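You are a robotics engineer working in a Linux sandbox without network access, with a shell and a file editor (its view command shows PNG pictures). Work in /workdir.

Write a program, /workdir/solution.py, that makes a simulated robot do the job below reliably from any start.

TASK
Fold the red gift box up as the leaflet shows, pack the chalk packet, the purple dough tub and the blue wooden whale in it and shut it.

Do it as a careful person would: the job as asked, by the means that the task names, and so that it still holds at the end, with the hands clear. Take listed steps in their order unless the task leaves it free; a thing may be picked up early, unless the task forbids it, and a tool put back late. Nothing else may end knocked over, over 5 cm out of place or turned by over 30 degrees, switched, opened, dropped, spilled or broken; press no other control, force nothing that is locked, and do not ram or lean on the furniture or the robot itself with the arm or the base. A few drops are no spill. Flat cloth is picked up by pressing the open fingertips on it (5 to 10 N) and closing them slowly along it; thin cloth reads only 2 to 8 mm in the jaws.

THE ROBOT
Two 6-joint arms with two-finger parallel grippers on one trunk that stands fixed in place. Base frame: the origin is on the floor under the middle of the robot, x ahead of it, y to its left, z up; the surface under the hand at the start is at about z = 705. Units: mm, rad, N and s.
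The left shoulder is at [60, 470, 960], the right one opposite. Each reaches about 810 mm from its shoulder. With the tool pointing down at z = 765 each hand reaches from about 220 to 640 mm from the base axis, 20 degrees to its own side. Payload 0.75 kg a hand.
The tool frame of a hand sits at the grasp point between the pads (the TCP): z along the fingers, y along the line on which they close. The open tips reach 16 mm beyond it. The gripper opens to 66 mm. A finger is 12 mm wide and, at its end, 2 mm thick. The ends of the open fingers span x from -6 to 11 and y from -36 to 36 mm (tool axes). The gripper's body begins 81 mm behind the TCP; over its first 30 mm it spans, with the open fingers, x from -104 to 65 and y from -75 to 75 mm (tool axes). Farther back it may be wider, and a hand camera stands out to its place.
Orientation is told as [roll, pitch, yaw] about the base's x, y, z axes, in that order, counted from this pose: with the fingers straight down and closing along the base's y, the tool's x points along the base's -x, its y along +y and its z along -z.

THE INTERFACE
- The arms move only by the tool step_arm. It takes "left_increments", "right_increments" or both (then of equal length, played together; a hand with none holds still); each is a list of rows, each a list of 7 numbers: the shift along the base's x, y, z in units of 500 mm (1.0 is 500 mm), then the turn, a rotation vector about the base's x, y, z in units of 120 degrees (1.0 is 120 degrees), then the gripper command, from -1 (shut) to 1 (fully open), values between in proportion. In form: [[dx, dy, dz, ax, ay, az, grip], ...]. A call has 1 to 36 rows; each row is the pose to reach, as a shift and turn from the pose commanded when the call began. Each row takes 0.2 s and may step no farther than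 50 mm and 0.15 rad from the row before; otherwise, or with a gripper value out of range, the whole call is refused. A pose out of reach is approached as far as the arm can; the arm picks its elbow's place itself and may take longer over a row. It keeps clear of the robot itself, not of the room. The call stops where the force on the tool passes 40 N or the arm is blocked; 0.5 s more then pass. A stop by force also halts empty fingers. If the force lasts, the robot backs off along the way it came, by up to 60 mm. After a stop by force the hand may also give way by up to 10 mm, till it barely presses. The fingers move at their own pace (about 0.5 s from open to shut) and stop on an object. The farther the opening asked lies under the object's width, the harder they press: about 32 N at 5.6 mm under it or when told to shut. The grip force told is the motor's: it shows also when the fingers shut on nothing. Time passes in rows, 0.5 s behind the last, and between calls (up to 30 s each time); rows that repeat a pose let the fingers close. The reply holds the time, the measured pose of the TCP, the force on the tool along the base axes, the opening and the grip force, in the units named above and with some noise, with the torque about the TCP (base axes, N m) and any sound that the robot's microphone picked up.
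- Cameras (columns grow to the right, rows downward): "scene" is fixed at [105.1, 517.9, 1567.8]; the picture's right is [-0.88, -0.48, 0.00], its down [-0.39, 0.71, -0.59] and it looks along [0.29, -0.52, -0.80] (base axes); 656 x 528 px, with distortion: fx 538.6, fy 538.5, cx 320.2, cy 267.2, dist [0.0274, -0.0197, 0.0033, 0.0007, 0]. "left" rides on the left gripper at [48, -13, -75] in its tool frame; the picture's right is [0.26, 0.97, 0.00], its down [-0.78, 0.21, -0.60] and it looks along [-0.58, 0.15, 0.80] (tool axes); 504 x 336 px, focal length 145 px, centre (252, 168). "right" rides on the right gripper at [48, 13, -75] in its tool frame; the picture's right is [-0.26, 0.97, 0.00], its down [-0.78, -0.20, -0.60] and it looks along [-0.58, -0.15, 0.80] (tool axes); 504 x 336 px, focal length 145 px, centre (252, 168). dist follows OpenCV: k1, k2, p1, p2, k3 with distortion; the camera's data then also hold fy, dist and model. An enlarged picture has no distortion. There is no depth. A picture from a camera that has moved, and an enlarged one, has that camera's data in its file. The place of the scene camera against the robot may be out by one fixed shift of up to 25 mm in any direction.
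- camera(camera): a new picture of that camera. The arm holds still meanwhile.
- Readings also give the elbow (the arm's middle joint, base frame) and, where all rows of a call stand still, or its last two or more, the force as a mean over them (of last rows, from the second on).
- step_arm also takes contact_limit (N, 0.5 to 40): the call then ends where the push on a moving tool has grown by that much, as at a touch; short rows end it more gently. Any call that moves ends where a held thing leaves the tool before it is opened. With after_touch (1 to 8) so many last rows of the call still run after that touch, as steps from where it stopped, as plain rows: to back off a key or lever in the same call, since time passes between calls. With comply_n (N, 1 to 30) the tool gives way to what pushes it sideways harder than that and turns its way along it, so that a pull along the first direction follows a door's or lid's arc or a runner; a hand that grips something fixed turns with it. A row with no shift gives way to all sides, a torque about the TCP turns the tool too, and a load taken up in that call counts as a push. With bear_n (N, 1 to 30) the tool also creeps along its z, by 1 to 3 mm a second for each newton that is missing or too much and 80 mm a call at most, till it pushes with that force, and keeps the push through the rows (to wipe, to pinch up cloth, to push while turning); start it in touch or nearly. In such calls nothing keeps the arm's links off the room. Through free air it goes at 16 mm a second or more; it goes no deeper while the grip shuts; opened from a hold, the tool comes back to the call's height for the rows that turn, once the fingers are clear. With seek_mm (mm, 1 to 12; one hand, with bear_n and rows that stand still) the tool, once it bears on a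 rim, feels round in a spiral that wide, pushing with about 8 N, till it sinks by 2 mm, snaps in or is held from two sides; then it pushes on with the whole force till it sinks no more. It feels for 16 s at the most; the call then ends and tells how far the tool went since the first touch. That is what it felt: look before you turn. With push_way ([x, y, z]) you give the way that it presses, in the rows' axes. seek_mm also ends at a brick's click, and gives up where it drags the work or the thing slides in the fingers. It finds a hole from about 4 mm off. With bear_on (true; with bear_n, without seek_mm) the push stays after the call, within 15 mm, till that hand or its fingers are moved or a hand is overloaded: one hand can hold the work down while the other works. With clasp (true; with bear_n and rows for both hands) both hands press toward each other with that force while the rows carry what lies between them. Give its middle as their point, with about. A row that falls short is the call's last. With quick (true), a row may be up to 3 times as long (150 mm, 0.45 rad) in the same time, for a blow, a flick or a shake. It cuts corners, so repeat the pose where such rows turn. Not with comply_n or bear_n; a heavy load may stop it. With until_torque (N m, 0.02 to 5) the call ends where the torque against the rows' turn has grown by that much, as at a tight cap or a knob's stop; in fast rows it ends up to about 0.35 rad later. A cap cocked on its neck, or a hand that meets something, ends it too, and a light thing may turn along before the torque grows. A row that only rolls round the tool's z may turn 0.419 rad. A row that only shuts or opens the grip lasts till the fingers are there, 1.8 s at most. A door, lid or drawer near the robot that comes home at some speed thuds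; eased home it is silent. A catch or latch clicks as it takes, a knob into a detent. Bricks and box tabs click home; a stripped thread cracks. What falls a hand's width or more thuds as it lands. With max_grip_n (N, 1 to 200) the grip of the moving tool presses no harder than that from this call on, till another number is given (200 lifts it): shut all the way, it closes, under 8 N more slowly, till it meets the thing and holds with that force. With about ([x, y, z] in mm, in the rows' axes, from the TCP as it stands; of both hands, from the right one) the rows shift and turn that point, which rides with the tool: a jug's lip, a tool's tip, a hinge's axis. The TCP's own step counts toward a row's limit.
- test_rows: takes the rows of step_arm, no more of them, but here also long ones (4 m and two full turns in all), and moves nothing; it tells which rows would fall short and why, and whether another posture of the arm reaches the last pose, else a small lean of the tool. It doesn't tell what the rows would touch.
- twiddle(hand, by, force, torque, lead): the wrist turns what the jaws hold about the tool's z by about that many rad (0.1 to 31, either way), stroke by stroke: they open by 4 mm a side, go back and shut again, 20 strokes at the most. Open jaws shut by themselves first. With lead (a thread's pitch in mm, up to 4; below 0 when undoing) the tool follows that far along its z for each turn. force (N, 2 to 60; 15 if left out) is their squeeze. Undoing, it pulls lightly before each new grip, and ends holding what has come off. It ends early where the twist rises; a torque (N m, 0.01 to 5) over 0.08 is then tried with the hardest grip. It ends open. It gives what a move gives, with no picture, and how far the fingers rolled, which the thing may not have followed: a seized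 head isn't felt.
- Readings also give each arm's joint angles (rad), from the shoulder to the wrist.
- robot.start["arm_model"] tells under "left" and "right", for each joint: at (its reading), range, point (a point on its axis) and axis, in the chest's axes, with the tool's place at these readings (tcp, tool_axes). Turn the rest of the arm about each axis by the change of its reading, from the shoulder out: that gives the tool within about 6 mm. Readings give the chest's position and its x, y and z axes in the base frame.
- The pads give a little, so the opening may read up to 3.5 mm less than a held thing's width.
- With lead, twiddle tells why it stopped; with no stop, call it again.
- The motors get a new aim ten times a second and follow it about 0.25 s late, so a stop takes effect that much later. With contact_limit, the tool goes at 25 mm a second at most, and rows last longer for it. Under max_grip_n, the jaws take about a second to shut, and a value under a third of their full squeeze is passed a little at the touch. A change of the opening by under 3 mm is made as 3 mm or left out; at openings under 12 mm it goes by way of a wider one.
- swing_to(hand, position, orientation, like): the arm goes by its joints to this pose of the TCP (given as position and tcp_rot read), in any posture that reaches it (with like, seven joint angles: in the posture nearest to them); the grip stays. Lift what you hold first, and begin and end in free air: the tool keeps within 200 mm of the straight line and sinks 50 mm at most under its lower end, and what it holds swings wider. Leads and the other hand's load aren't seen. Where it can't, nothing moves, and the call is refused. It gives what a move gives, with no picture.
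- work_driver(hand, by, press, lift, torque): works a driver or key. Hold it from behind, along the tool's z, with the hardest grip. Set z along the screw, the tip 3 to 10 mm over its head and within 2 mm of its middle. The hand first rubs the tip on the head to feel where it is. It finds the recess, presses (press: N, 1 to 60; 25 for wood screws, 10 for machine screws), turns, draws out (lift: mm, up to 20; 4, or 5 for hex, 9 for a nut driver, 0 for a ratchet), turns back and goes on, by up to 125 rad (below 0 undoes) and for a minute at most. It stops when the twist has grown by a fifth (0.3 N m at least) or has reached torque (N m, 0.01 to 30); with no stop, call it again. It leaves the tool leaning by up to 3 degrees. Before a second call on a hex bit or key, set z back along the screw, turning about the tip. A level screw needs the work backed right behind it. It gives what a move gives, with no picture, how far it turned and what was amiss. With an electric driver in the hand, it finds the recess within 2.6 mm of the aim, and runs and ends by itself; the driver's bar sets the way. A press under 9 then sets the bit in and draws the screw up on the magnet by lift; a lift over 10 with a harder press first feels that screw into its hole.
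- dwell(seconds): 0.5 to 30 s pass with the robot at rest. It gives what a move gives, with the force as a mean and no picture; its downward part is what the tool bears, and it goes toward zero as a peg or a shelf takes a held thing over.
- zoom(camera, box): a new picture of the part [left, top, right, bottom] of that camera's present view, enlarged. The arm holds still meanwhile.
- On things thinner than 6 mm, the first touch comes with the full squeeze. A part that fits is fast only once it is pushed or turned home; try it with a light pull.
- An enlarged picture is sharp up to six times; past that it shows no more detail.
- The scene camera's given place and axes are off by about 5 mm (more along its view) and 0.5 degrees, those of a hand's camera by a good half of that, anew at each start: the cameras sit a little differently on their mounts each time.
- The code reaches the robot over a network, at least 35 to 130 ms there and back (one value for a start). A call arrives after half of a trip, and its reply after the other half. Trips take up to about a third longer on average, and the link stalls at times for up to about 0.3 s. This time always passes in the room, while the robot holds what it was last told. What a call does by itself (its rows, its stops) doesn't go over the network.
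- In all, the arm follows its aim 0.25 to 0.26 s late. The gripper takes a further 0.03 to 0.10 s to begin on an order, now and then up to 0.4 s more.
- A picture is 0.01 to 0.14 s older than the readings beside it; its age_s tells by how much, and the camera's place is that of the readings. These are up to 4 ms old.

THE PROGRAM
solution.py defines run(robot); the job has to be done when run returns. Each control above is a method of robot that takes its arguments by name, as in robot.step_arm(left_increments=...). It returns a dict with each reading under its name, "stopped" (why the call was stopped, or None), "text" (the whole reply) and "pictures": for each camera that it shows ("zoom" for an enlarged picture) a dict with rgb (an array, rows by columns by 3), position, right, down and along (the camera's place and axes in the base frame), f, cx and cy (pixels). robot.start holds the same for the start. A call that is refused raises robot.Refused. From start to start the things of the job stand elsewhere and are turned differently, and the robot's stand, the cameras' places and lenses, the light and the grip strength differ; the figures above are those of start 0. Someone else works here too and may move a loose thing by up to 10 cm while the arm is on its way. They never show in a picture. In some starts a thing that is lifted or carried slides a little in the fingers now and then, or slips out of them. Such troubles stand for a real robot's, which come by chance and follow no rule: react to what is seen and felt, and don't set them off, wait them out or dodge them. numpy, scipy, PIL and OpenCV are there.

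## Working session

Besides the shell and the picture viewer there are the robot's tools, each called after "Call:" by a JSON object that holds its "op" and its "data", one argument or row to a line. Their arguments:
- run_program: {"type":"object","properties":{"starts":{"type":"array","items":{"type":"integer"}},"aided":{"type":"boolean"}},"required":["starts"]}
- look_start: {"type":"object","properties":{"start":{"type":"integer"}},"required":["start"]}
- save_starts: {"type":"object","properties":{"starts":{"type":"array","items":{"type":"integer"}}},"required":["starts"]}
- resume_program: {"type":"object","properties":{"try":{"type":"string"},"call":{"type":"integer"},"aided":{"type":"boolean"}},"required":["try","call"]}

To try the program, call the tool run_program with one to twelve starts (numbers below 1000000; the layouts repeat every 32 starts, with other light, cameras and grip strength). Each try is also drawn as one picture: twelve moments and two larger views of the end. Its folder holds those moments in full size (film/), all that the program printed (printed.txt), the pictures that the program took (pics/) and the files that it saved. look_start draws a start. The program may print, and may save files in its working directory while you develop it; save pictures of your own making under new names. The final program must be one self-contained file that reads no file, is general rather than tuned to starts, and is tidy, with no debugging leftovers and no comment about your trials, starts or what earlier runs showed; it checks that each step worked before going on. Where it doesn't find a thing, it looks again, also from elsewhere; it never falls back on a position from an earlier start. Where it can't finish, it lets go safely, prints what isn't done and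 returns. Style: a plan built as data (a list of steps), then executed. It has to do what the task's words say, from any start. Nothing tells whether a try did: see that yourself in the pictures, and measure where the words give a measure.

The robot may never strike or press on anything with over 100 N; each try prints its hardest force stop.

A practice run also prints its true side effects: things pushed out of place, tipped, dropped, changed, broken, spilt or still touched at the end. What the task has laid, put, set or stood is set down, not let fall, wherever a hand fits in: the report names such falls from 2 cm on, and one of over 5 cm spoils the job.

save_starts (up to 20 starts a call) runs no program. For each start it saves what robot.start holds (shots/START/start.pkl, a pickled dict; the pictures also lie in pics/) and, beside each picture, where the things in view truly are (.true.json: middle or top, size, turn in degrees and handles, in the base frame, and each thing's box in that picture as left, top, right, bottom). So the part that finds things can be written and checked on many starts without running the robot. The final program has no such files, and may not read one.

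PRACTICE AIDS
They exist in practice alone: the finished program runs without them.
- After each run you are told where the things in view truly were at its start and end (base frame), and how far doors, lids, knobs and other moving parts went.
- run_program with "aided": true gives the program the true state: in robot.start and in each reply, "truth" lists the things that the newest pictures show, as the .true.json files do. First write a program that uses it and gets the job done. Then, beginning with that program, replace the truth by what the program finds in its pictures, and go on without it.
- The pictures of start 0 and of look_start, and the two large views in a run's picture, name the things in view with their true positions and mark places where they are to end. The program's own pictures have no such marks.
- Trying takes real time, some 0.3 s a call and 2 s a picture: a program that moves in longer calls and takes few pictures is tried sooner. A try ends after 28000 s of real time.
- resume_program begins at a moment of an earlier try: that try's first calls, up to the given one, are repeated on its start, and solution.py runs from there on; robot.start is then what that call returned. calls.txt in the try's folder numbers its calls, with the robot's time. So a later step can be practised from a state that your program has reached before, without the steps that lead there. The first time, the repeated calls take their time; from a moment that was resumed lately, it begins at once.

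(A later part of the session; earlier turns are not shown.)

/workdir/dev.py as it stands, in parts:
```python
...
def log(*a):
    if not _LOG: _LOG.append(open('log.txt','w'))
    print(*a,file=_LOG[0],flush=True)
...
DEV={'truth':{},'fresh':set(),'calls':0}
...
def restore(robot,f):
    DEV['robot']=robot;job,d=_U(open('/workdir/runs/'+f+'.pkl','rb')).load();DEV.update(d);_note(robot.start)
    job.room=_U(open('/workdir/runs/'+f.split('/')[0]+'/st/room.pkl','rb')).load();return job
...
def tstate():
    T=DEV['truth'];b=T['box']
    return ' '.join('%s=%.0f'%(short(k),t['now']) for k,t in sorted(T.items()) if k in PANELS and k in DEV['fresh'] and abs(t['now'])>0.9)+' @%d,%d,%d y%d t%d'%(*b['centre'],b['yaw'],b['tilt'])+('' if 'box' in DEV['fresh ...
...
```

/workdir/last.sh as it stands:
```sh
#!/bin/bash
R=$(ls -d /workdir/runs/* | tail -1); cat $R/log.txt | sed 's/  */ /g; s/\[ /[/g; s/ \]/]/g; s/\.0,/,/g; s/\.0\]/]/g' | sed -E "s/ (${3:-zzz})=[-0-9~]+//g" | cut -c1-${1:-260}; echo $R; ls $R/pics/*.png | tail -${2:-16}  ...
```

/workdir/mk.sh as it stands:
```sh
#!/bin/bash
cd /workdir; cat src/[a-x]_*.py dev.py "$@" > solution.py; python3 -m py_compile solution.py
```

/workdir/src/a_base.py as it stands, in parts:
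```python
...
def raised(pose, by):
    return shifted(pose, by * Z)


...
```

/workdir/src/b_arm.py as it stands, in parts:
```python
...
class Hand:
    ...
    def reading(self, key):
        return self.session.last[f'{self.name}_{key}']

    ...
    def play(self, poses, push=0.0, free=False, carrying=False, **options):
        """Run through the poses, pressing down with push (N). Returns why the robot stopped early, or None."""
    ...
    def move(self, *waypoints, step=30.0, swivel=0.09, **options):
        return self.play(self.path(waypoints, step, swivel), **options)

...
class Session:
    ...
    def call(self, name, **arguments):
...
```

```bash
cd /workdir && ./last.sh 130 3 'iw|wt|ls|rs|fw|llw|rlw' | grep -v '^ S\|^ try'
```

```text
== mark 695 19 pack the chalk packet t1494
 move [356. 223. 170.] [356. 223. 320.] 11
 l 702 0.97 354,224/170 [0 -5 0]/95 
 f 719 cp 110 (array([500., -146.]), 113) (array([-5., 4., 10.]), -67, 0)
 carry right lean 0 roll -8 [500. -146. 710. 113.] [320. 0. 705. 30.]
 f 741 cp 110 (array([320., -1.]), 30) (array([-3., 6., 10.]), -150, 0)
 f 750 cp 110 (array([320., -2.]), 30) (array([-3., 7., 10.]), -150, 0)
 carry left lean 0 roll 0 [320. -2. 705. 30.] [326. 245. 708. 49.]
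 f 775 cp 110 (array([328., 243.]), 50) (array([-3., 7., 10.]), -130, 0)
== mark 778 20 pack the purple dough tub t1624
 f 782 pdt 110 (array([421., -182.]), 0) (array([-4., 4., 15.]), -72, 0)
 carry right lean 0 roll 0 [421. -182. 710. 0.] [320. 0. 705. 0.]
 f 806 pdt 110 (array([317., 3.]), 0) (array([2., 4., 15.]), -70, 0)
 f 812 pdt 110 (array([318., 3.]), 0) (array([1., 4., 15.]), -70, 0)
 carry left lean 0 roll 0 [318. 3. 705. 0.] [403. 230. 708. 49.]
 f 835 pdt 110 (array([403., 227.]), 0) (array([-1., 9., 15.]), -21, 0)
== mark 838 21 pack the blue wooden whale t1717
 f 842 bww 110 (array([336., -193.]), 278) (array([-3., 3., 10.]), -80, 0)
 carry right lean 0 roll 0 [336. -193. 710. 278.] [320. 0. 705. 0.]
 f 864 bww 110 (array([313., -1.]), -2) (array([2., 5., 10.]), 0, 0)
 f 871 bww 110 (array([319., -1.]), 0) (array([-4., 5., 10.]), 0, 0)
 carry left lean 0 roll 0 [319. -1. 705. 0.] [364. 187. 708. -41.]
 f 896 bww 110 (array([365., 187.]), 320) (array([-1., 7., 10.]), -39, 0)
== mark 899 end
bw=43 lbe=87 l=11 lf=99 rbe=93 @350,231,706 y-40 t0
== mark 906 (0, 40)
start 910 [-3. -0. 1.] bw=43 l=11 lf=99 rbe=93 @350,231,706 y-40 t0
(60, 12, 62)None 913 [3. 1. -1.] bw=62 lbe=88 l=12 lf=99 @350,231,706 y-40 t0
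(75, 14, 62)None 915 [3. 2. -2.] bw=76 lbe=89 l=15 lf=99 @350,231,706 y-40 t0
(88, 17, 58)None 917 [3. -0. -1.] bw=89 lbe=90 l=17 lf=99 @350,231,706 y-40 t0
(89, 40, 50)None 919 [4. 1. -2.] bw=90 lbe=90 l=36 lf=99 @348,227,707 y-40 t0
(88, 58, 45)None 921 [3. -0. 0.] bw=90 lbe=90 l=54 lf=99 @348,227,706 y-40 t0
== mark 921 
 call 922 step_arm None ["right hand out of reach, approached as far as the arm can: row 4 (row 4: the arm would meet the robot's 
right off 923 [3. -0. -1.] bw=90 lbe=90 l=54 lf=99 @348,227,706 y-40 t0
(87, 70, 35)None 925 [2. -1. -1.] bw=90 lbe=90 l=66 lf=99 @348,227,706 y-40 t0
(84, 77, 28)None 927 [4. -1. -1.] bw=90 lbe=90 l=69 lf=99 @348,227,706 y-40 t0
(82, 83, 22)None 929 [2. -0. 0.] bw=90 lbe=90 l=73 lf=99 @348,227,706 y-40 t0
(85, 86, 18)None 931 [1. -1. 1.] bw=90 lbe=90 l=80 lf=99 @348,227,706 y-40 t0
(90, 90, 15)None 933 [0. 0. 2.] bw=90 lbe=90 l=90 lf=99 @348,227,706 y-40 t0
== mark 933 
pressed 935 [-3. 6. 14.] bw=91 lbe=91 l=93 lf=104 @348,227,706 y-40 t0
off 937 [1. 0. -2.] bw=85 lbe=89 l=72 lf=99 @348,227,706 y-40 t0
later 939 [1. 0. -1.] bw=85 l=71 lf=99 rbe=89 @348,227,706 y-40 t0
/workdir/runs/073_start29
994_scene 996_scene 998_scene 
```

```bash
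cd /workdir && cat > r.py <<'E'
def run(robot):
    j=restore(robot,'073_start29/st/933');h=j.left
    def st(tag):
        j.session.call('camera',camera='scene');log(tag,DEV['calls'],np.round(h.reading('ft_force')),tstate())
    st('start');p=h.goal
    for n in (1,2,4,8,16):
        h.move(p,step=4);h.play([h.goal]*8,6,bear_n=8,push_way=[0,0,-1]);st('pressed')
        for _ in range(n): j.session.call('dwell',seconds=30)
        h.move(raised(p,65),step=4);st('off %d'%n);j.session.call('dwell',seconds=10);st('later')
E
./mk.sh r.py
```

```text
(no output)
```

Call:
{"op": "resume_program", "data": {
  "try": "073_start29",
  "call": 933,
  "aided": true
}}

```text
start 29: the program ran to its end; ended at 2898 s after 67 calls; force stops 0; side effects: gift box lid is still touched; picture: runs/074_start29/film.png
truly, at the start (base frame, mm): red gift box middle [504.0, 307.0, 706.0], turned -6.0 degrees; chalk packet middle [495.0, -142.0, 720.0], turned -67.0 degrees; red gift box inside top [504.0, 309.0, 708.0], turned -6.0 degrees; purple dough tub middle [417.0, -179.0, 725.0], turned -72.0 degrees; blue wooden whale middle [333.0, -190.0, 720.0], turned -80.0 degrees; red gift box left front ear middle [376.0, 218.0, 706.0], turned to -0.0 degrees (shut 90.0, open 0.0); red gift box left side middle [387.0, 320.0, 706.0], turned to 0.0 degrees (shut 90.0, open 0.0); red gift box front wall middle [493.0, 205.0, 706.0], turned to -0.0 degrees (shut 90.0, open 0.0); red gift box wall top middle [490.0, 177.0, 706.0], turned to -0.0 degrees (shut 90.0, open 0.0); tray of presents middle [414.0, -169.0, 712.0], turned -72.0 degrees; red gift box inner wall middle [487.0, 148.0, 706.0], turned to -0.0 degrees (shut 90.0, open 0.0); red gift box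 left back ear middle [398.0, 421.0, 706.0], turned to 0.0 degrees (shut 90.0, open 0.0); red gift box right front ear middle [609.0, 193.0, 706.0], turned to -0.0 degrees (shut 90.0, open 0.0); red gift box back wall middle [515.0, 409.0, 706.0], turned to -0.0 degrees (shut 90.0, open 0.0); red gift box right side middle [620.0, 295.0, 706.0], turned to 0.0 degrees (shut 90.0, open 0.0); left birch drawer middle [431.0, 194.0, 591.0], slid to 0.0 (shut 0.0, open 304.0)
truly, at the end (base frame, mm): red gift box middle [362.0, 223.0, 706.0], turned -41.0 degrees; red gift box inside top [363.0, 224.0, 708.0], turned -41.0 degrees; blue wooden whale middle [374.0, 186.0, 718.0], turned -42.0 degrees; red gift box lid flap middle [325.0, 180.0, 790.0], turned to 99.1 degrees (shut 90.0, open 0.0); red gift box lid middle [372.0, 234.0, 784.0], turned to 72.7 degrees (shut 90.0, open 0.0); red gift box wall top middle [314.0, 167.0, 758.0], turned to 86.1 degrees (shut 90.0, open 0.0); red gift box front wall middle [312.0, 165.0, 732.0], turned to 89.5 degrees (shut 90.0, open 0.0); red gift box inner wall middle [316.0, 170.0, 733.0], turned to 93.1 degrees (shut 90.0, open 0.0); red gift box left lid wing middle [300.0, 283.0, 767.0], turned to 91.0 degrees (shut 90.0, open 0.0); red gift box right lid wing middle [429.0, 170.0, 767.0], turned to 94.1 degrees (shut 90.0, open 0.0); red gift box left side middle [293.0, 283.0, 732.0], turned to 89.8 degrees (shut 90.0, open 0.0); red gift box right side middle [431.0, 162.0, 732.0], turned to 89.8 degrees (shut 90.0, open 0.0); red gift box back wall middle [414.0, 282.0, 732.0], turned to 85.2 degrees (shut 90.0, open 0.0); red gift box left back ear middle [363.0, 320.0, 732.0], turned to 89.3 degrees (shut 90.0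, open 0.0); red gift box right back ear middle [458.0, 237.0, 732.0], turned to 89.3 degrees (shut 90.0, open 0.0); left birch drawer middle [431.0, 194.0, 591.0], slid to 0.0 (shut 0.0, open 304.0)
truly, parts that move: red gift box left front ear turns from 90 (shut) to 0 (open) degrees: -0 at the start, -0 to -0 on the way, -0 at the end; red gift box left side turns from 90 (shut) to 0 (open) degrees: 0 at the start, 0 to 90 on the way, 89.8 at the end; red gift box front wall turns from 90 (shut) to 0 (open) degrees: -0 at the start, -0 to 89.5 on the way, 89.5 at the end; red gift box wall top turns from 90 (shut) to 0 (open) degrees: -0 at the start, -0 to 86.1 on the way, 86.1 at the end; red gift box inner wall turns from 90 (shut) to 0 (open) degrees: -0 at the start, -0 to 94.7 on the way, 93.1 at the end; red gift box left back ear turns from 90 (shut) to 0 (open) degrees: 0 at the start, 0 to 90.1 on the way, 89.3 at the end; red gift box right front ear turns from 90 (shut) to 0 (open) degrees: -0 at the start, -0 to -0 on the way, -0 at the end; red gift box back wall turns from 90 (shut) to 0 (open) degrees: -0 at the start, -0 to 90.5 on the way, 85.2 at the end
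```

```bash
cd /workdir && ./last.sh 130 3 'iw|wt|ls|rs|fw|llw|rlw' | grep -v '^ S\|^ try'
```

```text
start 934 [0. 0. 2.] bw=90 lbe=90 l=90 lf=99 @348,228,706 y-40 t0
pressed 937 [-1. 2. 7.] bw=90 lbe=90 l=92 lf=99 @348,228,706 y-40 t0
off 1 940 [1. 0. -2.] bw=84 lbe=89 l=69 lf=99 @348,227,706 y-40 t0
later 942 [0. -1. -1.] bw=84 l=68 lf=99 rbe=89 @348,227,706 y-40 t0
pressed 945 [-3. 1. 7.] bw=88 lbe=90 l=94 lf=100 @349,227,706 y-40 t0
off 2 949 [-0. -0. -2.] bw=84 lbe=89 l=69 lf=99 @349,227,706 y-40 t0
later 951 [-0. -0. 0.] bw=84 lbe=89 l=68 lf=99 @349,227,706 y-40 t0
pressed 954 [-3. 2. 8.] bw=90 lbe=90 l=93 lf=102 @350,227,706 y-40 t0
off 4 960 [-0. -0. -2.] bw=85 lbe=89 l=70 lf=99 @352,226,706 y-40 t0
later 962 [1. -0. -2.] bw=84 lbe=89 l=69 lf=99 @352,226,706 y-40 t0
pressed 965 [-5. 4. 10.] bw=88 lbe=90 l=95 lf=99 @352,226,706 y-40 t0
off 8 975 [0. -0. -2.] bw=85 lbe=89 l=72 lf=99 @356,225,706 y-41 t0
later 977 [-1. -0. -0.] bw=85 lbe=89 l=72 lf=99 @356,225,706 y-41 t0
pressed 980 [-5. 2. 11.] bw=88 lbe=90 l=95 lf=100 @357,224,706 y-41 t0
off 16 998 [-0. 0. -2.] bw=85 lbe=89 l=73 lf=99 @362,223,706 y-41 t0
later 1000 [1. 0. -1.] bw=85 lbe=89 l=73 lf=99 @362,223,706 y-41 t0
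/workdir/runs/074_start29
1050_scene 1071_scene 1073_scene 
```

```bash
cd /workdir && ls && wc -l src/*.py dev.py && cat src/a_base.py src/b_arm.py
```

```text
__pycache__
d62.py
dev.py
e1.py
e10.py
e2.py
e3.py
e4.py
e5.py
e6.py
e7.py
e8.py
e9.py
ed.py
fing.py
fit0.py
fit1.py
kin.py
last.sh
lay.py
lib0.py
lib1.py
lk.py
mk.sh
mont.py
off.py
old_cal.py
pics
r.py
rcal.pkl
runs
shots
show.sh
sim.py
solution.py
src
src_v1
start0
t.py
t2.py
tab.py
util.py
v
  107 src/a_base.py
  296 src/b_arm.py
  130 src/c_box.py
  237 src/d_see.py
  102 src/e_room.py
   78 src/f_fold.py
   61 src/g_eyes.py
  111 src/h_place.py
  296 src/i_skills.py
  141 src/j_pack.py
   25 src/k_shut.py
  271 src/l_job.py
   22 src/m_plan.py
  100 dev.py
 1977 total
import math
import re
from functools import partial
from itertools import product, takewhile

import numpy as np
import cv2
from scipy.ndimage import binary_opening, distance_transform_edt, grey_erosion, map_coordinates, maximum_filter1d
from scipy.optimize import least_squares
from scipy.spatial.transform import Rotation

X, Y, Z = np.eye(3)
DOWN = np.diag([-1.0, 1.0, -1.0])   # tool axes with the fingers straight down
TIP = 16.0                          # fingertips beyond the TCP
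OPEN = 66.0                         # widest jaw
TABLE = 705.0                       # height of the table top


class Failed(Exception):
    """A step could not be done."""


# ---------------------------------------------------------------- geometry

def unit(v):
    v = np.asarray(v, float)
    return v / np.linalg.norm(v)


def rot(axis, angle):
    x, y, z = axis
    k = np.array([[0, -z, y], [z, 0, -x], [-y, x, 0]])
    return np.eye(3) + math.sin(angle) * k + (1 - math.cos(angle)) * k @ k


def turn(axis, degrees):
    return rot(axis, math.radians(degrees))


def exp_rot(v):
    angle = np.linalg.norm(v)
    return np.eye(3) if angle < 1e-12 else rot(np.asarray(v) / angle, angle)


def log_rot(r):
    return Rotation.from_matrix(r).as_rotvec()


def sind(a):
    return np.sin(np.radians(a))


def cosd(a):
    return np.cos(np.radians(a))


def heading(v):
    return math.degrees(math.atan2(v[1], v[0]))


def toward(degrees):
    return np.array([cosd(degrees), sind(degrees), 0.0])


def wrap(degrees):
    return (degrees + 180) % 360 - 180


def tool(yaw, lean_to=0.0, lean=0.0):
    """Tool axes: turned by yaw, with the wrist leaning toward the heading lean_to."""
    return turn((-sind(lean_to), cosd(lean_to), 0), lean) @ turn(Z, yaw) @ DOWN


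def leaned(pose, pivot, change):
    """The pose turned about a point."""
    return (pivot + change @ (pose[0] - pivot), change @ pose[1], *pose[2:])


def shifted(pose, by):
    return (pose[0] + by, *pose[1:])


def raised(pose, by):
    return shifted(pose, by * Z)


def jaws(pose, gap):
    return (*pose[:2], gap)


def fingertips(pose):
    return pose[0] + TIP * pose[1][:, 2]


def project(cam, points):
    d = np.asarray(points, float) - cam['position']
    depth = np.maximum(d @ cam['along'], 1.0)
    x, y = d @ cam['right'] / depth, d @ cam['down'] / depth
    if 'dist' in cam:
        k1, k2, p1, p2, k3 = cam['dist']
        r2 = np.minimum(x * x + y * y, 2)
        g = 1 + k1 * r2 + k2 * r2 ** 2 + k3 * r2 ** 3
        x, y = (x * g + 2 * p1 * x * y + p2 * (r2 + 2 * x * x),
                y * g + p1 * (r2 + 2 * y * y) + 2 * p2 * x * y)
    return np.stack([cam['cx'] + cam['f'] * x, cam['cy'] + cam.get('fy', cam['f']) * y], -1)


# ---------------------------------------------------------------- the arms

class Arm:
    """Kinematics and friction of one arm. Its angles are: swivel, shoulder, elbow, roll, pitch, roll."""

    # Lag of each joint behind its aim (rad): constant, per load, per side, per side and load.
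    FRICTION = np.array([[0, 0, 4, 0], [0, 0, 8, 5], [0, 0, 6, 5], [0, 0, 3, 0], [0, 0, 4, 0], [0, 0, 5, 0]]) / 1000
    FRICTION_SPREAD = np.array([2, 12, 3, 4]) / 1000
    STIFFNESS = np.array([350, 350, 400, 140, 140, 100])     # N m per rad

    def __init__(self, start, name):
        model = start['arm_model'][name]
        shoulder, elbow, wrist = (np.array(model['point'][j]) for j in (1, 3, 5))
        self.shoulder = shoulder + np.round(start['chest position'], -1)
        self.upper, self.fore = np.linalg.norm(elbow - shoulder), np.linalg.norm(wrist - elbow)
        self.hand = np.linalg.norm(model['tcp'] - wrist)
        self.crank = model['at'][3] - math.acos(unit(elbow - shoulder) @ unit(wrist - elbow))
        self.sense = np.sign(model['axis'][0][2])
        self.limits = np.delete(model['range'], 2, 0) + np.array([0, 1, -1, 0, 0, 0])[:, None] * self.crank
        self.offsets = np.zeros(6)      # true joint angles less the read ones
        self.mount = np.zeros(6)        # shift and turn of the hand camera on its mount
        self.side = np.zeros(6)         # the way each joint last slid, -1 to 1
        self.friction = self.FRICTION.copy()
        self.lags = []

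    def chain(self, q):
        """TCP, tool axes, and a point and the axis of every joint."""
        r, p, points, axes = np.eye(3), self.shoulder, [], []
        for axis, angle, length in zip((Z, Y, Y, Z, Y, Z), q, (0, self.upper, self.fore, 0, self.hand, 0)):
            points.append(p)
            axes.append(r @ axis)
            r = r @ rot(axis, angle)
            p = p + length * r[:, 2]
        return p, r, np.array(points), np.array(axes)

    def forward(self, q):
        return self.chain(q)[:2]

    def inverse(self, p, r, near=None):
        d = p - self.hand * r[:, 2] - self.shoulder
        bend = math.acos(np.clip((d @ d - self.upper ** 2 - self.fore ** 2) / (2 * self.upper * self.fore), -1, 1))
        tilt = math.atan2(math.hypot(d[0], d[1]), d[2]) - math.atan2(self.fore * math.sin(bend),
                                                                     self.upper + self.fore * math.cos(bend))
        swivel = math.atan2(d[1], d[0])
        m = (rot(Z, swivel) @ rot(Y, tilt + bend)).T @ r
        q = np.array([swivel, tilt, bend, math.atan2(m[1, 2], m[0, 2]), math.acos(np.clip(m[2, 2], -1, 1)),
                      math.atan2(m[2, 1], -m[2, 0])])
        if near is not None:
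            q += 2 * np.pi * np.round((near - q) / (2 * np.pi))
        return q

    def margins(self, p, r):
        """How far (rad) paths, which run along the last axis, keep from the joint limits and from singular postures."""
        d = p - self.hand * r[..., 2] - self.shoulder
        out = np.hypot(d[..., 0], d[..., 1])
        stretch = (np.sum(d * d, -1) - self.upper ** 2 - self.fore ** 2) / (2 * self.upper * self.fore)
        bend = np.arccos(np.clip(stretch, -1, 1))
        tilt = np.arctan2(out, d[..., 2]) - np.arctan2(self.fore * np.sin(bend), self.upper + self.fore * np.cos(bend))
        swivel = np.arctan2(d[..., 1], d[..., 0])
        angles = np.stack([swivel, tilt + bend], -1)
        m = Rotation.from_euler('ZY', angles.reshape(-1, 2)).inv().as_matrix().reshape(r.shape) @ r
        q = np.stack([swivel, tilt, bend, np.unwrap(np.arctan2(m[..., 1, 2], m[..., 0, 2])),
                      np.arccos(np.clip(m[..., 2, 2], -1, 1)), np.unwrap(np.arctan2(m[..., 2, 1], -m[..., 2, 0]))], -1)
        q -= self.offsets
        return np.min([(q - self.limits[:, 0]).min(-1), (self.limits[:, 1] - q).min(-1), 2 * (q[..., 4] - 0.1),
                       q[..., 2] - 0.2 - np.maximum(stretch - 1, 0), (out - 130) / 300], 0).min(-1)

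    def margin(self, poses):
        return float(self.margins(np.array([pose[0] for pose in poses]), np.array([pose[1] for pose in poses])))

    def pulled_in(self, pose):
        """The pose, moved level toward the shoulder if the arm would have to stretch for it."""
        d = pose[0] - self.hand * pose[1][:, 2] - self.shoulder
        excess = math.hypot(d[0], d[1]) - math.sqrt(max(0, (self.upper + self.fore - 12) ** 2 - d[2] ** 2))
        return shifted(pose, -max(0, excess) * toward(heading(d)))

    def robot_angles(self, q):
        s = self.sense
        return [float(v) for v in (s * q[0], q[1] - self.crank, 0, q[2] + self.crank, s * q[3], q[4], s * q[5])]

    def friction_terms(self, q, side):
        p, r, points, axes = self.chain(q)
        masses = [((points[1] + points[2]) / 2, 1), ((points[2] + points[4]) / 2, 3),
                  (p - 120 * r[:, 2] - 10 * r[:, 0], 5)]
        load = 0.0012 * sum(np.sum(axes * np.cross(c - points, -Z), 1) * (np.arange(6) <= last) for c, last in masses)
        return np.stack([np.ones(6), load, side, side * np.abs(load)], 1)

    def lag(self, q, side):
        return np.sum(self.friction_terms(q, side) * self.friction, 1)

    def give(self, q, force):
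        """How far the joints give when the fingertips exert this force."""
        p, r, points, axes = self.chain(q)
        return np.cross(axes, p + TIP * r[:, 2] - points) @ force / 1000 / self.STIFFNESS

    def learn(self, q, side, lag, slid):
        """Refit the friction to the lags seen after free moves, the latest counting most."""
        self.lags = self.lags[-59:] + [(self.friction_terms(q, side), lag, slid)]
        terms, lags, used = (np.array(v) for v in zip(*self.lags))
        weights = used * 0.93 ** np.arange(len(lags))[::-1, None] / 0.0015 ** 2
        for j in range(6):
            f, w = terms[:, j], weights[:, j]
            self.friction[j] = self.FRICTION[j] + np.linalg.solve(
                f.T @ (f * w[:, None]) + np.diag(self.FRICTION_SPREAD ** -2),
                f.T @ (w * (lags[:, j] - f @ self.FRICTION[j])))

    def camera(self, picture, offsets=None, mount=None, angles=None):
        """The picture with its camera where it truly was, or where it is at other joint angles."""
        offsets = self.offsets if offsets is None else offsets
        mount = self.mount if mount is None else mount
        p, r = self.forward(picture['angles'])
        true_p, true_r = self.forward((picture['angles'] if angles is None else angles) + offsets)
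        m = true_r @ exp_rot(mount[3:]) @ r.T
        return dict(picture, position=true_p + true_r @ (r.T @ (picture['position'] - p) + mount[:3]),
                    **{k: m @ picture[k] for k in ('right', 'down', 'along')})


class Hand:
    """Moves one hand through poses (TCP, tool axes, jaw gap) given as they truly are."""

    def __init__(self, session, name):
        self.session, self.name = session, name
        self.arm = Arm(session.last, name)
        self.aim = self.read()          # the pose that the robot has been told
        self.exact = False              # whether that is known rather than reckoned
        self.goal = (*self.read(), self.gap)
        self.lens = dict(session.last['pictures'][name], angles=self.angles())

    def reading(self, key):
        return self.session.last[f'{self.name}_{key}']

    @property
    def gap(self):
        return self.reading('finger_gap')

    @property
    def squeeze(self):
        return self.reading('gripper_force')

    def read(self):
        return np.array(self.reading('position')), Rotation.from_euler('xyz', self.reading('tcp_rot')).as_matrix() @ DOWN

    def angles(self):
        near = np.delete(self.reading('joint angles'), 2) * [self.arm.sense, 1, 1, self.arm.sense, 1, self.arm.sense]
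        return self.arm.inverse(*self.read(), near)

    def pose(self):
        return self.arm.forward(self.angles() + self.arm.offsets)

    def picture(self, of=None):
        """A picture from this hand, enlarged round some points if they are given."""
        self.session.call('dwell', seconds=0.5)
        if of is None:
            shot = self.session.call('camera', camera=self.name)['pictures'][self.name]
        else:
            size = np.array(self.lens['rgb'].shape[1::-1])
            pixels = np.clip(project(self.arm.camera(self.lens, angles=self.angles()), of), 0, size)
            half = size * np.clip((np.ptp(pixels, axis=0) / size).max(), 1 / 6, 0.98) / 2
            middle = np.clip((pixels.min(0) + pixels.max(0)) / 2, half, size - half)
            frame = np.r_[middle - half, middle + half].round().astype(int).tolist()
            shot = self.session.call('zoom', camera=self.name, box=frame)['pictures']['zoom']
        return dict(shot, angles=self.angles(), gap=self.gap, red=redness(shot['rgb']), dark=dark_parts(shot['rgb']))

    def view(self, of=None):
        return self.arm.camera(self.picture(of))

    def swing(self, pose):
        """Go by the joints through free air. This also makes the aim known exactly."""
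        q = self.arm.inverse(*pose[:2]) - self.arm.offsets
        before = self.angles()
        self.aim, self.exact = self.arm.forward(q), True
        self.session.call('swing_to', hand=self.name, position=self.aim[0].tolist(), like=self.arm.robot_angles(q),
                          orientation=Rotation.from_matrix(self.aim[1] @ DOWN).as_euler('xyz').tolist())
        self.arm.side = np.clip(self.arm.side + (self.angles() - before) / 0.001, -1, 1)
        self.goal = (*self.pose(), self.goal[2])

    def path(self, waypoints, step=30.0, swivel=0.09):
        """Poses along straight lines through the waypoints; None keeps that part of the pose."""
        (p, r, g), poses = self.goal, []
        for waypoint in waypoints:
            p2, r2, g2 = (old if new is None else new for old, new in zip((p, r, g), (*waypoint, None, None)))
            v = log_rot(r2 @ r.T)
            n = max(1, math.ceil(np.linalg.norm(p2 - p) / step), math.ceil(np.linalg.norm(v) / swivel))
            poses += [(p + (p2 - p) * t, exp_rot(v * t) @ r, g + (g2 - g) * t) for t in np.arange(1, n + 1) / n]
            p, r, g = np.asarray(p2, float), r2, g2
        return poses

    def rows(self, poses, pushes):
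        """For each pose, joint aims that lead it by the joints' lag and give, in steps that the robot takes."""
        arm, rows = self.arm, []
        q, side, told = self.angles() + arm.offsets, arm.side, arm.inverse(*self.aim, self.angles())
        for index, (pose, push) in enumerate(zip(poses, pushes)):
            new = arm.inverse(*pose[:2], q)
            side = np.clip(side + (new - q) / 0.001, -1, 1)
            aim = new - arm.offsets + arm.lag(new, side) + arm.give(new, -push * Z)
            (p, r), (p2, r2) = arm.forward(told), arm.forward(aim)
            n = math.ceil(max(1, np.linalg.norm(p2 - p) / 45, np.linalg.norm(log_rot(r2 @ r.T)) / 0.135,
                              np.abs(aim - told).max() / 0.2))
            rows += [dict(index=index, goal=pose, angles=told + (aim - told) * k / n, side=side,
                          slid=np.abs(new - q) > 0.004) for k in range(1, n + 1)]
            q, told = new, aim
        return rows

    def increment(self, row):
        (p0, r0), (p, r) = self.aim, self.arm.forward(row['angles'])
        return [*((p - p0) / 500).tolist(), *(log_rot(r @ r0.T) / math.radians(120)).tolist(),
                float(np.clip(2 * row['goal'][2] / OPEN - 1, -1, 1))]

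    def arrive(self, row):
        self.aim, self.goal, self.arm.side = self.arm.forward(row['angles']), row['goal'], row['side']

    def halt(self, before, gap, why):
        """Take note of where a stop has left the hand."""
        self.arm.side = np.clip(self.arm.side + (self.angles() - before) / 0.001, -1, 1)
        self.goal, self.exact = (*self.pose(), gap), False
        self.aim = self.arm.forward(self.angles() + self.arm.lag(self.angles(), self.arm.side) * ('measured one' not in why))

    def play(self, poses, push=0.0, free=False, carrying=False, **options):
        """Run through the poses, pressing down with push (N). Returns why the robot stopped early, or None."""
        pushes = np.broadcast_to(push, len(poses))
        rows = self.rows(poses, pushes)
        while rows:
            increments = list(takewhile(lambda v: np.linalg.norm(v[3:6]) < 1, map(self.increment, rows[:36])))
            last, before = rows[len(increments) - 1], self.angles()
            stopped = self.session.call('step_arm', **{f'{self.name}_increments': increments}, **options)['stopped']
            if stopped:
                at = re.search(r'row (\d+)', stopped)
                last = rows[min(int(at[1]), len(increments)) - 1] if at else last
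                self.halt(before, last['goal'][2], stopped)
                if carrying or 'left the tool' not in stopped:
                    return stopped
                rest = last['index'] + 1        # card that slides out of the jaws is no reason to stop
                return self.play(poses[rest:], pushes[rest:], **options)
            self.arrive(last)
            rows = rows[len(increments):]
            self.exact &= 'bear_n' not in options
            if free and self.exact:
                self.arm.learn(self.angles(), last['side'], last['angles'] - self.angles(), last['slid'])
        return None

    def move(self, *waypoints, step=30.0, swivel=0.09, **options):
        return self.play(self.path(waypoints, step, swivel), **options)

    def fly(self, *waypoints, within=None):
        """Move through free air, easing in; with a tolerance, trim what error is left."""
        poses = [self.goal] + self.path(waypoints)
        (p, r, _), (p2, r2, g) = poses[-2:]
        v = log_rot(r2 @ r.T)
        stopped = self.play(poses[1:-1] + [(p + (p2 - p) * t, exp_rot(v * t) @ r, g) for t in (0.6, 0.85, 1)], free=True)
        for _ in range(2):
            if stopped or within is None or np.linalg.norm(self.pose()[0] - p2) < within:
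                break
            self.aim = self.arm.forward(self.angles() + self.arm.lag(self.angles(), self.arm.side))
            self.exact = False
            stopped = self.play([self.goal] * 2)
        return stopped

    def touch(self, depth, force=5):
        """Sink slowly by up to depth. True if the hand met something."""
        return self.move((self.goal[0] - depth * Z,), step=0.7, contact_limit=force) is not None


def play_together(tracks):
    """Run both hands through their poses, which lie close together, in step. Returns why they stopped early, or None."""
    session = next(iter(tracks)).session
    rows = {hand: hand.rows(poses, np.zeros(len(poses))) for hand, poses in tracks.items()}
    count = max(map(len, rows.values()))
    for first in range(0, count, 36):
        part = {hand: (own + own[-1:] * count)[first:min(count, first + 36)] for hand, own in rows.items()}
        before = {hand: hand.angles() for hand in tracks}
        stopped = session.call('step_arm', **{f'{hand.name}_increments': [hand.increment(row) for row in own]
                                              for hand, own in part.items()})['stopped']
        for hand, own in part.items():
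            hand.halt(before[hand], own[-1]['goal'][2], stopped) if stopped else hand.arrive(own[-1])
        if stopped:
            return stopped
    return None


class Session:
    """The robot with its latest readings."""

    def __init__(self, robot):
        self.robot, self.last, self.clicks = robot, robot.start, 0

    def call(self, name, **arguments):
        try:
            reply = getattr(self.robot, name)(**arguments)
        except self.robot.Refused as why:
            raise Failed(f'the robot refused a move ({why})') from why
        if 'left_position' in reply:
            self.last = reply
        self.clicks += sum(line.count('click') for line in reply['text'].splitlines() if line.startswith('heard'))
        return reply
```

```bash
cd /workdir && cat src/c_box.py src/k_shut.py src/m_plan.py dev.py r.py
```

```text
# ---------------------------------------------------------------- the box

CARD = 3.0      # thickness


def box_panels():
    """name: (parent, a point of its crease, direction away from the crease, outline), on the flat blank.

    The origin is the middle of the floor and y points toward the lid."""
    def both(half):
        return half + [(-x, y) for x, y in half[::-1]]

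    panels = {
        'floor': (None, (0, 0), (1, 0), both([(91.5, -76.6), (91.5, 76.6)])),
        'front wall': ('floor', (0, -76.6), (0, -1), both([(93.5, -127.7), (93.5, -76.6)])),
        'wall top': ('front wall', (0, -127.7), (0, -1), both([(89, -134.5), (89, -127.7)])),
        'inner wall': ('wall top', (0, -134.5), (0, -1),
                       both([(33, -185), (35, -188), (65, -188), (67, -185), (86, -185), (89, -134.5)])),
        'back wall': ('floor', (0, 76.6), (0, 1), both([(93.5, 76.6), (93.5, 127.6)])),
        'lid': ('back wall', (0, 127.6), (0, 1), both([(87.2, 127.6), (87.2, 270.7)])),
        'lid flap': ('lid', (0, 270.7), (0, 1), both([(82, 270.7), (70.5, 314)])),
    }
    for side, s in (('right', 1), ('left', -1)):
        def placed(outline, t=1):
            return [(s * x, t * y) for x, y in outline][::s * t]

        panels[f'{side} side'] = ('floor', (91.5 * s, 0), (s, 0),
                                  placed([(91.5, -73.2), (143, -73.2), (143, 73.2), (91.5, 73.2)]))
        for end, t in (('front', -1), ('back', 1)):
            panels[f'{side} {end} ear'] = (f'{side} side', (118 * s, 73.2 * t), (0, t),
                                           placed([(95, 73.2), (141, 73.2), (141, 113.5), (131, 133), (95, 133)], t))
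        panels[f'{side} lid wing'] = ('lid', (87.2 * s, 212), (s, 0),
                                      placed([(87.2, 135), (100, 142), (112, 153), (130, 182), (130, 248), (87.2, 264)]))
    return {name: (parent, np.array([*at, CARD / 2]), np.array([*out, 0.0]), np.array(outline, float))
            for name, (parent, at, out, outline) in panels.items()}


PANELS = box_panels()
HULLS = {name: cv2.convexHull(panel[3].astype('f4'))[:, 0].astype(float) for name, panel in PANELS.items()}


def offspring(name):
    """A panel and all that hang on it."""
    return [name] + [n for child, panel in PANELS.items() if panel[0] == name for n in offspring(child)]


def panel_length(name):
    _, at, out, outline = PANELS[name]
    return np.sort((outline - at[:2]) @ out[:2])[-1 - 4 * (name == 'inner wall')]


class Box:
    """Where the box stands and how far each crease is bent (degrees)."""

    def __init__(self, origin, axes, bends=None):
        self.origin, self.axes = np.array(origin, float), axes
        self.bends = dict.fromkeys(PANELS, 0.0) | (bends or {})

    def frames(self):
        """For each panel, the turn and shift that take it from the flat blank to the room."""
        frames = {None: (self.axes, self.origin)}
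        for name, (parent, at, out, _) in PANELS.items():
            r, t = frames[parent]
            bend = turn((out[1], -out[0], 0), self.bends[name])
            frames[name] = (r @ bend, t + r @ (at - bend @ at))
        return frames

    @property
    def yaw(self):
        return heading(self.axes[:, 0])

    def placed(self, x, y, yaw):
        return Box((x, y, TABLE), turn(Z, yaw), self.bends)

    def bent(self, bends):
        return Box(self.origin, self.axes, self.bends | bends)

    def corners(self, names=PANELS):
        """The corners of each of these panels."""
        frames = self.frames()
        return [np.c_[HULLS[name], np.full(len(HULLS[name]), CARD / 2)] @ frames[name][0].T + frames[name][1]
                for name in names]

    @property
    def top(self):
        return np.vstack(self.corners())[:, 2].max()

    def distance(self, points):
        """How far the points are from the nearest card."""
        nearest = np.inf
        for name, (r, t) in list(self.frames().items())[1:]:
            flat, hull = (points - t) @ r, HULLS[name]
            beside = np.linalg.norm(flat[..., :2] - np.clip(flat[..., :2], hull.min(0), hull.max(0)), axis=-1)
            nearest = np.minimum(nearest, np.hypot(beside, flat[..., 2] - CARD / 2))
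        return nearest

    def at(self, x, y, z=0.0):
        return self.origin + self.axes @ (x, y, z)

    def local(self, points):
        return (points - self.origin) @ self.axes

    def section(self, name, flip=1, along=0.0):
        """The plane across a crease whose parent panel lies flat."""
        _, at, out, _ = PANELS[name]
        return Section(self.at(*at[:2]) + along * self.axes @ np.cross(Z, out), self.axes @ out, self.axes[:, 2], flip)


class Section:
    """A plane across a crease: e points outward from the crease, h up from the table.

    The jaws close in this plane; roll lifts the outer finger above the inner one."""

    def __init__(self, origin, out, up, flip):
        self.origin, self.out, self.up, self.flip = origin, out, up, flip

    def point(self, e, h):
        return self.origin + e * self.out + h * self.up

    def pose(self, e, h, roll, gap, finger=-1):
        """The pose with the tip of the inner finger (-1), the outer one (1) or their middle (0) at (e, h)."""
        across = self.out * cosd(roll) + self.up * sind(roll)
        z = self.out * sind(roll) - self.up * cosd(roll)
        y = across * self.flip
        return self.point(e, h) - finger * across * gap / 2 - TIP * z, np.stack([np.cross(y, z), y, z], 1), gap

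    def local(self, p):
        return np.array([(p - self.origin) @ self.out, (p - self.origin) @ self.up])


# ---------------------------------------------------------------- shutting

class Shut(Step):
    """The right hand stands against the front wall while the left swings the lid over and presses it home."""

    name, variants = 'shut the lid', list(product((0, 180), (0, 40, -40)))
    # The bends of the back wall and the lid, and the lean of the hand.
    OVER = [(60, 12, 62), (75, 14, 62), (88, 17, 58), (89, 40, 50), (88, 58, 45)]
    DOWN = [(87, 70, 35), (84, 77, 28), (82, 83, 22), (85, 86, 18), (90, 90, 15)]

    def on_lid(self, box, flip, wall, lid, lean, far=122):
        back = box.section('back wall')
        axes = tool(heading(back.out) + flip, heading(back.out), lean)
        return back.point(*lid_point(wall, lid, far)) - (TIP + 2) * axes[:, 2], axes, 40

    def stop(self, box, slant, off):
        front = box.section('front wall')
        axes = tool(heading(front.out) + slant + 180, heading(front.out) + slant, 55)
        return front.point(CARD + off, 41) - TIP * axes[:, 2], axes, 0

    def tracks(self, job, variant):
        first = self.on_lid(job.box, variant[0], min(job.box.bends['back wall'], 60), job.box.bends['lid'], 62)
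        return {job.left: [shifted(first, 22 * job.box.axes[:, 1]), first,
                           *[self.on_lid(job.box, variant[0], *at) for at in self.OVER + self.DOWN]],
                job.right: [self.stop(job.box, variant[1], off) for off in (45, 1)]}
# ---------------------------------------------------------------- the plan

def make_plan():
    sides, side, wing = ('right', 'left'), Flap(51.5), Flap(43)
    return [
        *[Crease(f'{name} side', 72, side, most=160, inmost=-34, push=21) for name in sides],
        *[SweepEar(f'{name} {end} ear', 58) for end in ('front', 'back') for name in sides],
        Crease('wall top', 25, Flap(50.5, 6.8), most=80, inmost=-56, push=24),
        FirmRoot('wall top', 72),
        Crease('front wall', 37, Flap(58), most=92, inmost=-23, push=24),
        *[Crease(f'{name} side', 79, side, most=97, inmost=-30, push=22) for name in sides],
        RollIn(),
        ClickTabs(),
        *[Crease(name, 90, wing, most=160, inmost=-30, push=21, slack=4) for name in ('right lid wing', 'left lid wing', 'lid flap')],
        *[TuckEar(f'{name} back ear', 86, slack=4) for name in sides],
        RaiseLid('back wall', 30),
        Pack(CHALK, (-34, 0), 90),
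        Pack(TUB, (34, 39), 90),
        Pack(WHALE, (33, -19), 0),
        Shut(),
    ]


# ---- development harness
import pickle, os, sys
np.set_printoptions(precision=1,suppress=True,linewidth=200)
_LOG=[]
def log(*a):
    if not _LOG: _LOG.append(open('log.txt','w'))
    print(*a,file=_LOG[0],flush=True)
class _P(pickle.Pickler):
    def persistent_id(s,o):
        if isinstance(o,type) and o.__module__==Session.__module__: return o.__name__
        if o is DEV.get('robot',0): return 'ROBOT'
class _U(pickle.Unpickler):
    def persistent_load(s,n): return DEV['robot'] if n=='ROBOT' else globals()[n]
DEV={'truth':{},'fresh':set(),'calls':0}
def _note(r):
    if r.get('truth'): DEV['fresh']=set()
    for t in r.get('truth',[]) or []:
        k=t['name'].replace('red gift box','').strip() or 'box';DEV['truth'][k]=t;DEV['fresh'].add(k)
_call0=Session.call
def _call(s,name,**kw):
    DEV['calls']+=1
    r=_call0(s,name,**kw);_note(r)
    if 'left_position' in r:
        s.last={k:v for k,v in r.items() if k not in('pictures','truth')}
        extra=[l for l in r['text'].split('\n') if not re.match(r'(time|(left|right)(_position|_tcp_rot|_ft_force|_wrist_torque|_finger_gap|_gripper_force|_joint|_elbow|_mean force| joints)|chest|stopped|truth|stops so far)',l) and l.strip()]
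        st=r['stopped'] and r['stopped'].replace('the force on the tool ','').split('(the read')[0].replace('the commanded pose is now the measured one','C=M').replace('(left hand): ','').replace('stopped in ','')
        if extra or (st and 'as much as' not in st): log('  call',DEV['calls'],name,st,extra or '')
    return r
Session.call=_call
def mark(job,tag=''):
    os.makedirs('st',exist_ok=True)
    if job.room is not None and job.room.clear.dtype!='f4': job.room.clear=job.room.clear.astype('f4')
    room,job.room=job.room,None
    if room is not None and not os.path.exists('st/room.pkl'): _P(open('st/room.pkl','wb')).dump(room)
    _P(open('st/%d.pkl'%DEV['calls'],'wb')).dump((job,{k:v for k,v in DEV.items() if k!='robot'}));job.room=room;log('== mark',DEV['calls'],tag)
def restore(robot,f):
    DEV['robot']=robot;job,d=_U(open('/workdir/runs/'+f+'.pkl','rb')).load();DEV.update(d);_note(robot.start)
    job.room=_U(open('/workdir/runs/'+f.split('/')[0]+'/st/room.pkl','rb')).load();return job
def begin(robot): DEV['robot']=robot;_note(robot.start)
def truebox():
    truth=DEV['truth'];b=truth['box'];c=np.array(b['centre'])
    M={'back wall':(0,76.6),'front wall':(0,-76.6),'right side':(91.5,0),'left side':(-91.5,0)}
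    F={'lid':(0,127.6),'lid flap':(0,270.7),'right lid wing':(87,199.3),'left lid wing':(-87,199.3)}
    if all(abs(truth[k]['now'])<2 for k in('lid','back wall') if k in truth): M.update(F)
    A=[(0,0)];B=[c[:2]]
    for k,v in M.items():
        if k in DEV['fresh']: A+=[v];B+=[truth[k]['pivot'][:2]]
    A=np.array(A)@[1,1j];B=np.array(B)@[1,1j]
    r=np.sum((B-B.mean())*np.conj(A-A.mean()))+5000*np.exp(1j*np.radians(b['yaw']));r/=abs(r);t=B.mean()-r*A.mean()
    return Box([t.real,t.imag,705],turn(Z,np.degrees(np.angle(r))),{k:truth[k]['now'] for k in PANELS if k in truth})
def short(k): return ''.join(w[0] for w in k.split())
def tstate():
    T=DEV['truth'];b=T['box']
    return ' '.join('%s=%.0f'%(short(k),t['now']) for k,t in sorted(T.items()) if k in PANELS and k in DEV['fresh'] and abs(t['now'])>0.9)+' @%d,%d,%d y%d t%d'%(*b['centre'],b['yaw'],b['tilt'])+('' if 'box' in DEV['fresh'] else ' STALE')
_fit0=fit_box
def fit_box(*a):
    r=_fit0(*a);DEV['share']=r[2];return r
_refit0=Job.refit
def _refit(j,box,cam,spread,least):
    before=dict(j.doubts);prior=j.box;ok=_refit0(j,box,cam,spread,least);kind='S' if spread[0]>3 else 'l'
    os.makedirs('looks',exist_ok=True);T=truebox() if 'box' in DEV['truth'] else None
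    pickle.dump(dict(cam={k:v for k,v in cam.items() if k not in('red','dark')},truth=T and T.__dict__,fresh=set(DEV['fresh']),prior=prior.__dict__,doubts=before,kind=kind,got=j.box.__dict__),open('looks/%03d.pkl'%DEV['calls'],'wb'))
    b=j.box;out=[]
    for k in PANELS:
        t=T.bends[k] if T and k in DEV['fresh'] else None
        if before.get(k,0)>6.5 or t is not None and abs(t-b.bends[k])>5: out.append('%s=%.0f/%s'%(short(k),b.bends[k],'?' if t is None else '%.0f'%t))
    log(' ',kind,DEV['calls'],'%.2f'%DEV['share'],'' if ok else 'REJECT','%d,%d/%d'%(*b.origin[:2],b.yaw),T and (b.origin-T.origin).round().astype(int),*out,('TILT %d'%DEV['truth']['box']['tilt'] if T and DEV['truth']['box']['tilt']>2 else ''))
    return ok
Job.refit=_refit
_room0=Job.make_room
def _room(j,step,later):
    try: v=_room0(j,step,later)
    except Failed as e: log(' ROOM',e);raise
    P=Places(j.box,j.room,False);log(' try',v,'ease %.1f'%step.eases(j,P,[P.here]).max(),*(np.round(step.course(j.box)[1])[[0,-1],0] if isinstance(step,Crease) else ()));return v
Job.make_room=_room
_move0=Job.move_box
def _move(j,route): log(' move',route[0].round(),route[-1].round(),len(route));_move0(j,route)
Job.move_box=_move
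_go0=Job.let_go
def _go(j): log(' MISHAP',DEV['calls'],sys.exc_info()[1]);_go0(j)
Job.let_go=_go
def work(j,first=0,last=None):
    plan=make_plan()
    for i in range(first,last or len(plan)):
        mark(j,'%d %s t%d'%(i,plan[i].name,j.session.last['time']))
        try: j.carry_out(plan[i],plan[i+1:])
        except Failed as e: log('FAILED',e);break
    else: mark(j,'end')
    if 'box' in DEV['truth']: log(tstate())
_choose0=Pack.choose
def _choose(s,j):
    r=_choose0(s,j);z=r[1][1][:,2];log(' carry',r[0].name,'lean %.0f roll %.0f'%(np.degrees(np.arcsin(z[0])),np.degrees(np.arcsin(z[1]))),r[2].round(),r[3].round());return r
Pack.choose=_choose
_pf0=Present.find
def _pf(s,cam,centre,reach,allowed=None):
    r=_pf0(s,cam,centre,reach,allowed);t=DEV['truth'].get(s.name) if s.name in DEV['fresh'] else None
    if reach>30 or not r: log('  f',DEV['calls'],short(s.name),reach,r and (r[0][:2].round(),round(r[1])),t and ((np.array(t['centre'])-(r[0] if r else 0)).round(),round(t['yaw']),round(t['tilt'])))
    return r
Present.find=_pf
def run(robot):
    j=restore(robot,'073_start29/st/933');h=j.left
    def st(tag):
        j.session.call('camera',camera='scene');log(tag,DEV['calls'],np.round(h.reading('ft_force')),tstate())
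    st('start');p=h.goal
    for n in (1,2,4,8,16):
        h.move(p,step=4);h.play([h.goal]*8,6,bear_n=8,push_way=[0,0,-1]);st('pressed')
        for _ in range(n): j.session.call('dwell',seconds=30)
        h.move(raised(p,65),step=4);st('off %d'%n);j.session.call('dwell',seconds=10);st('later')
```

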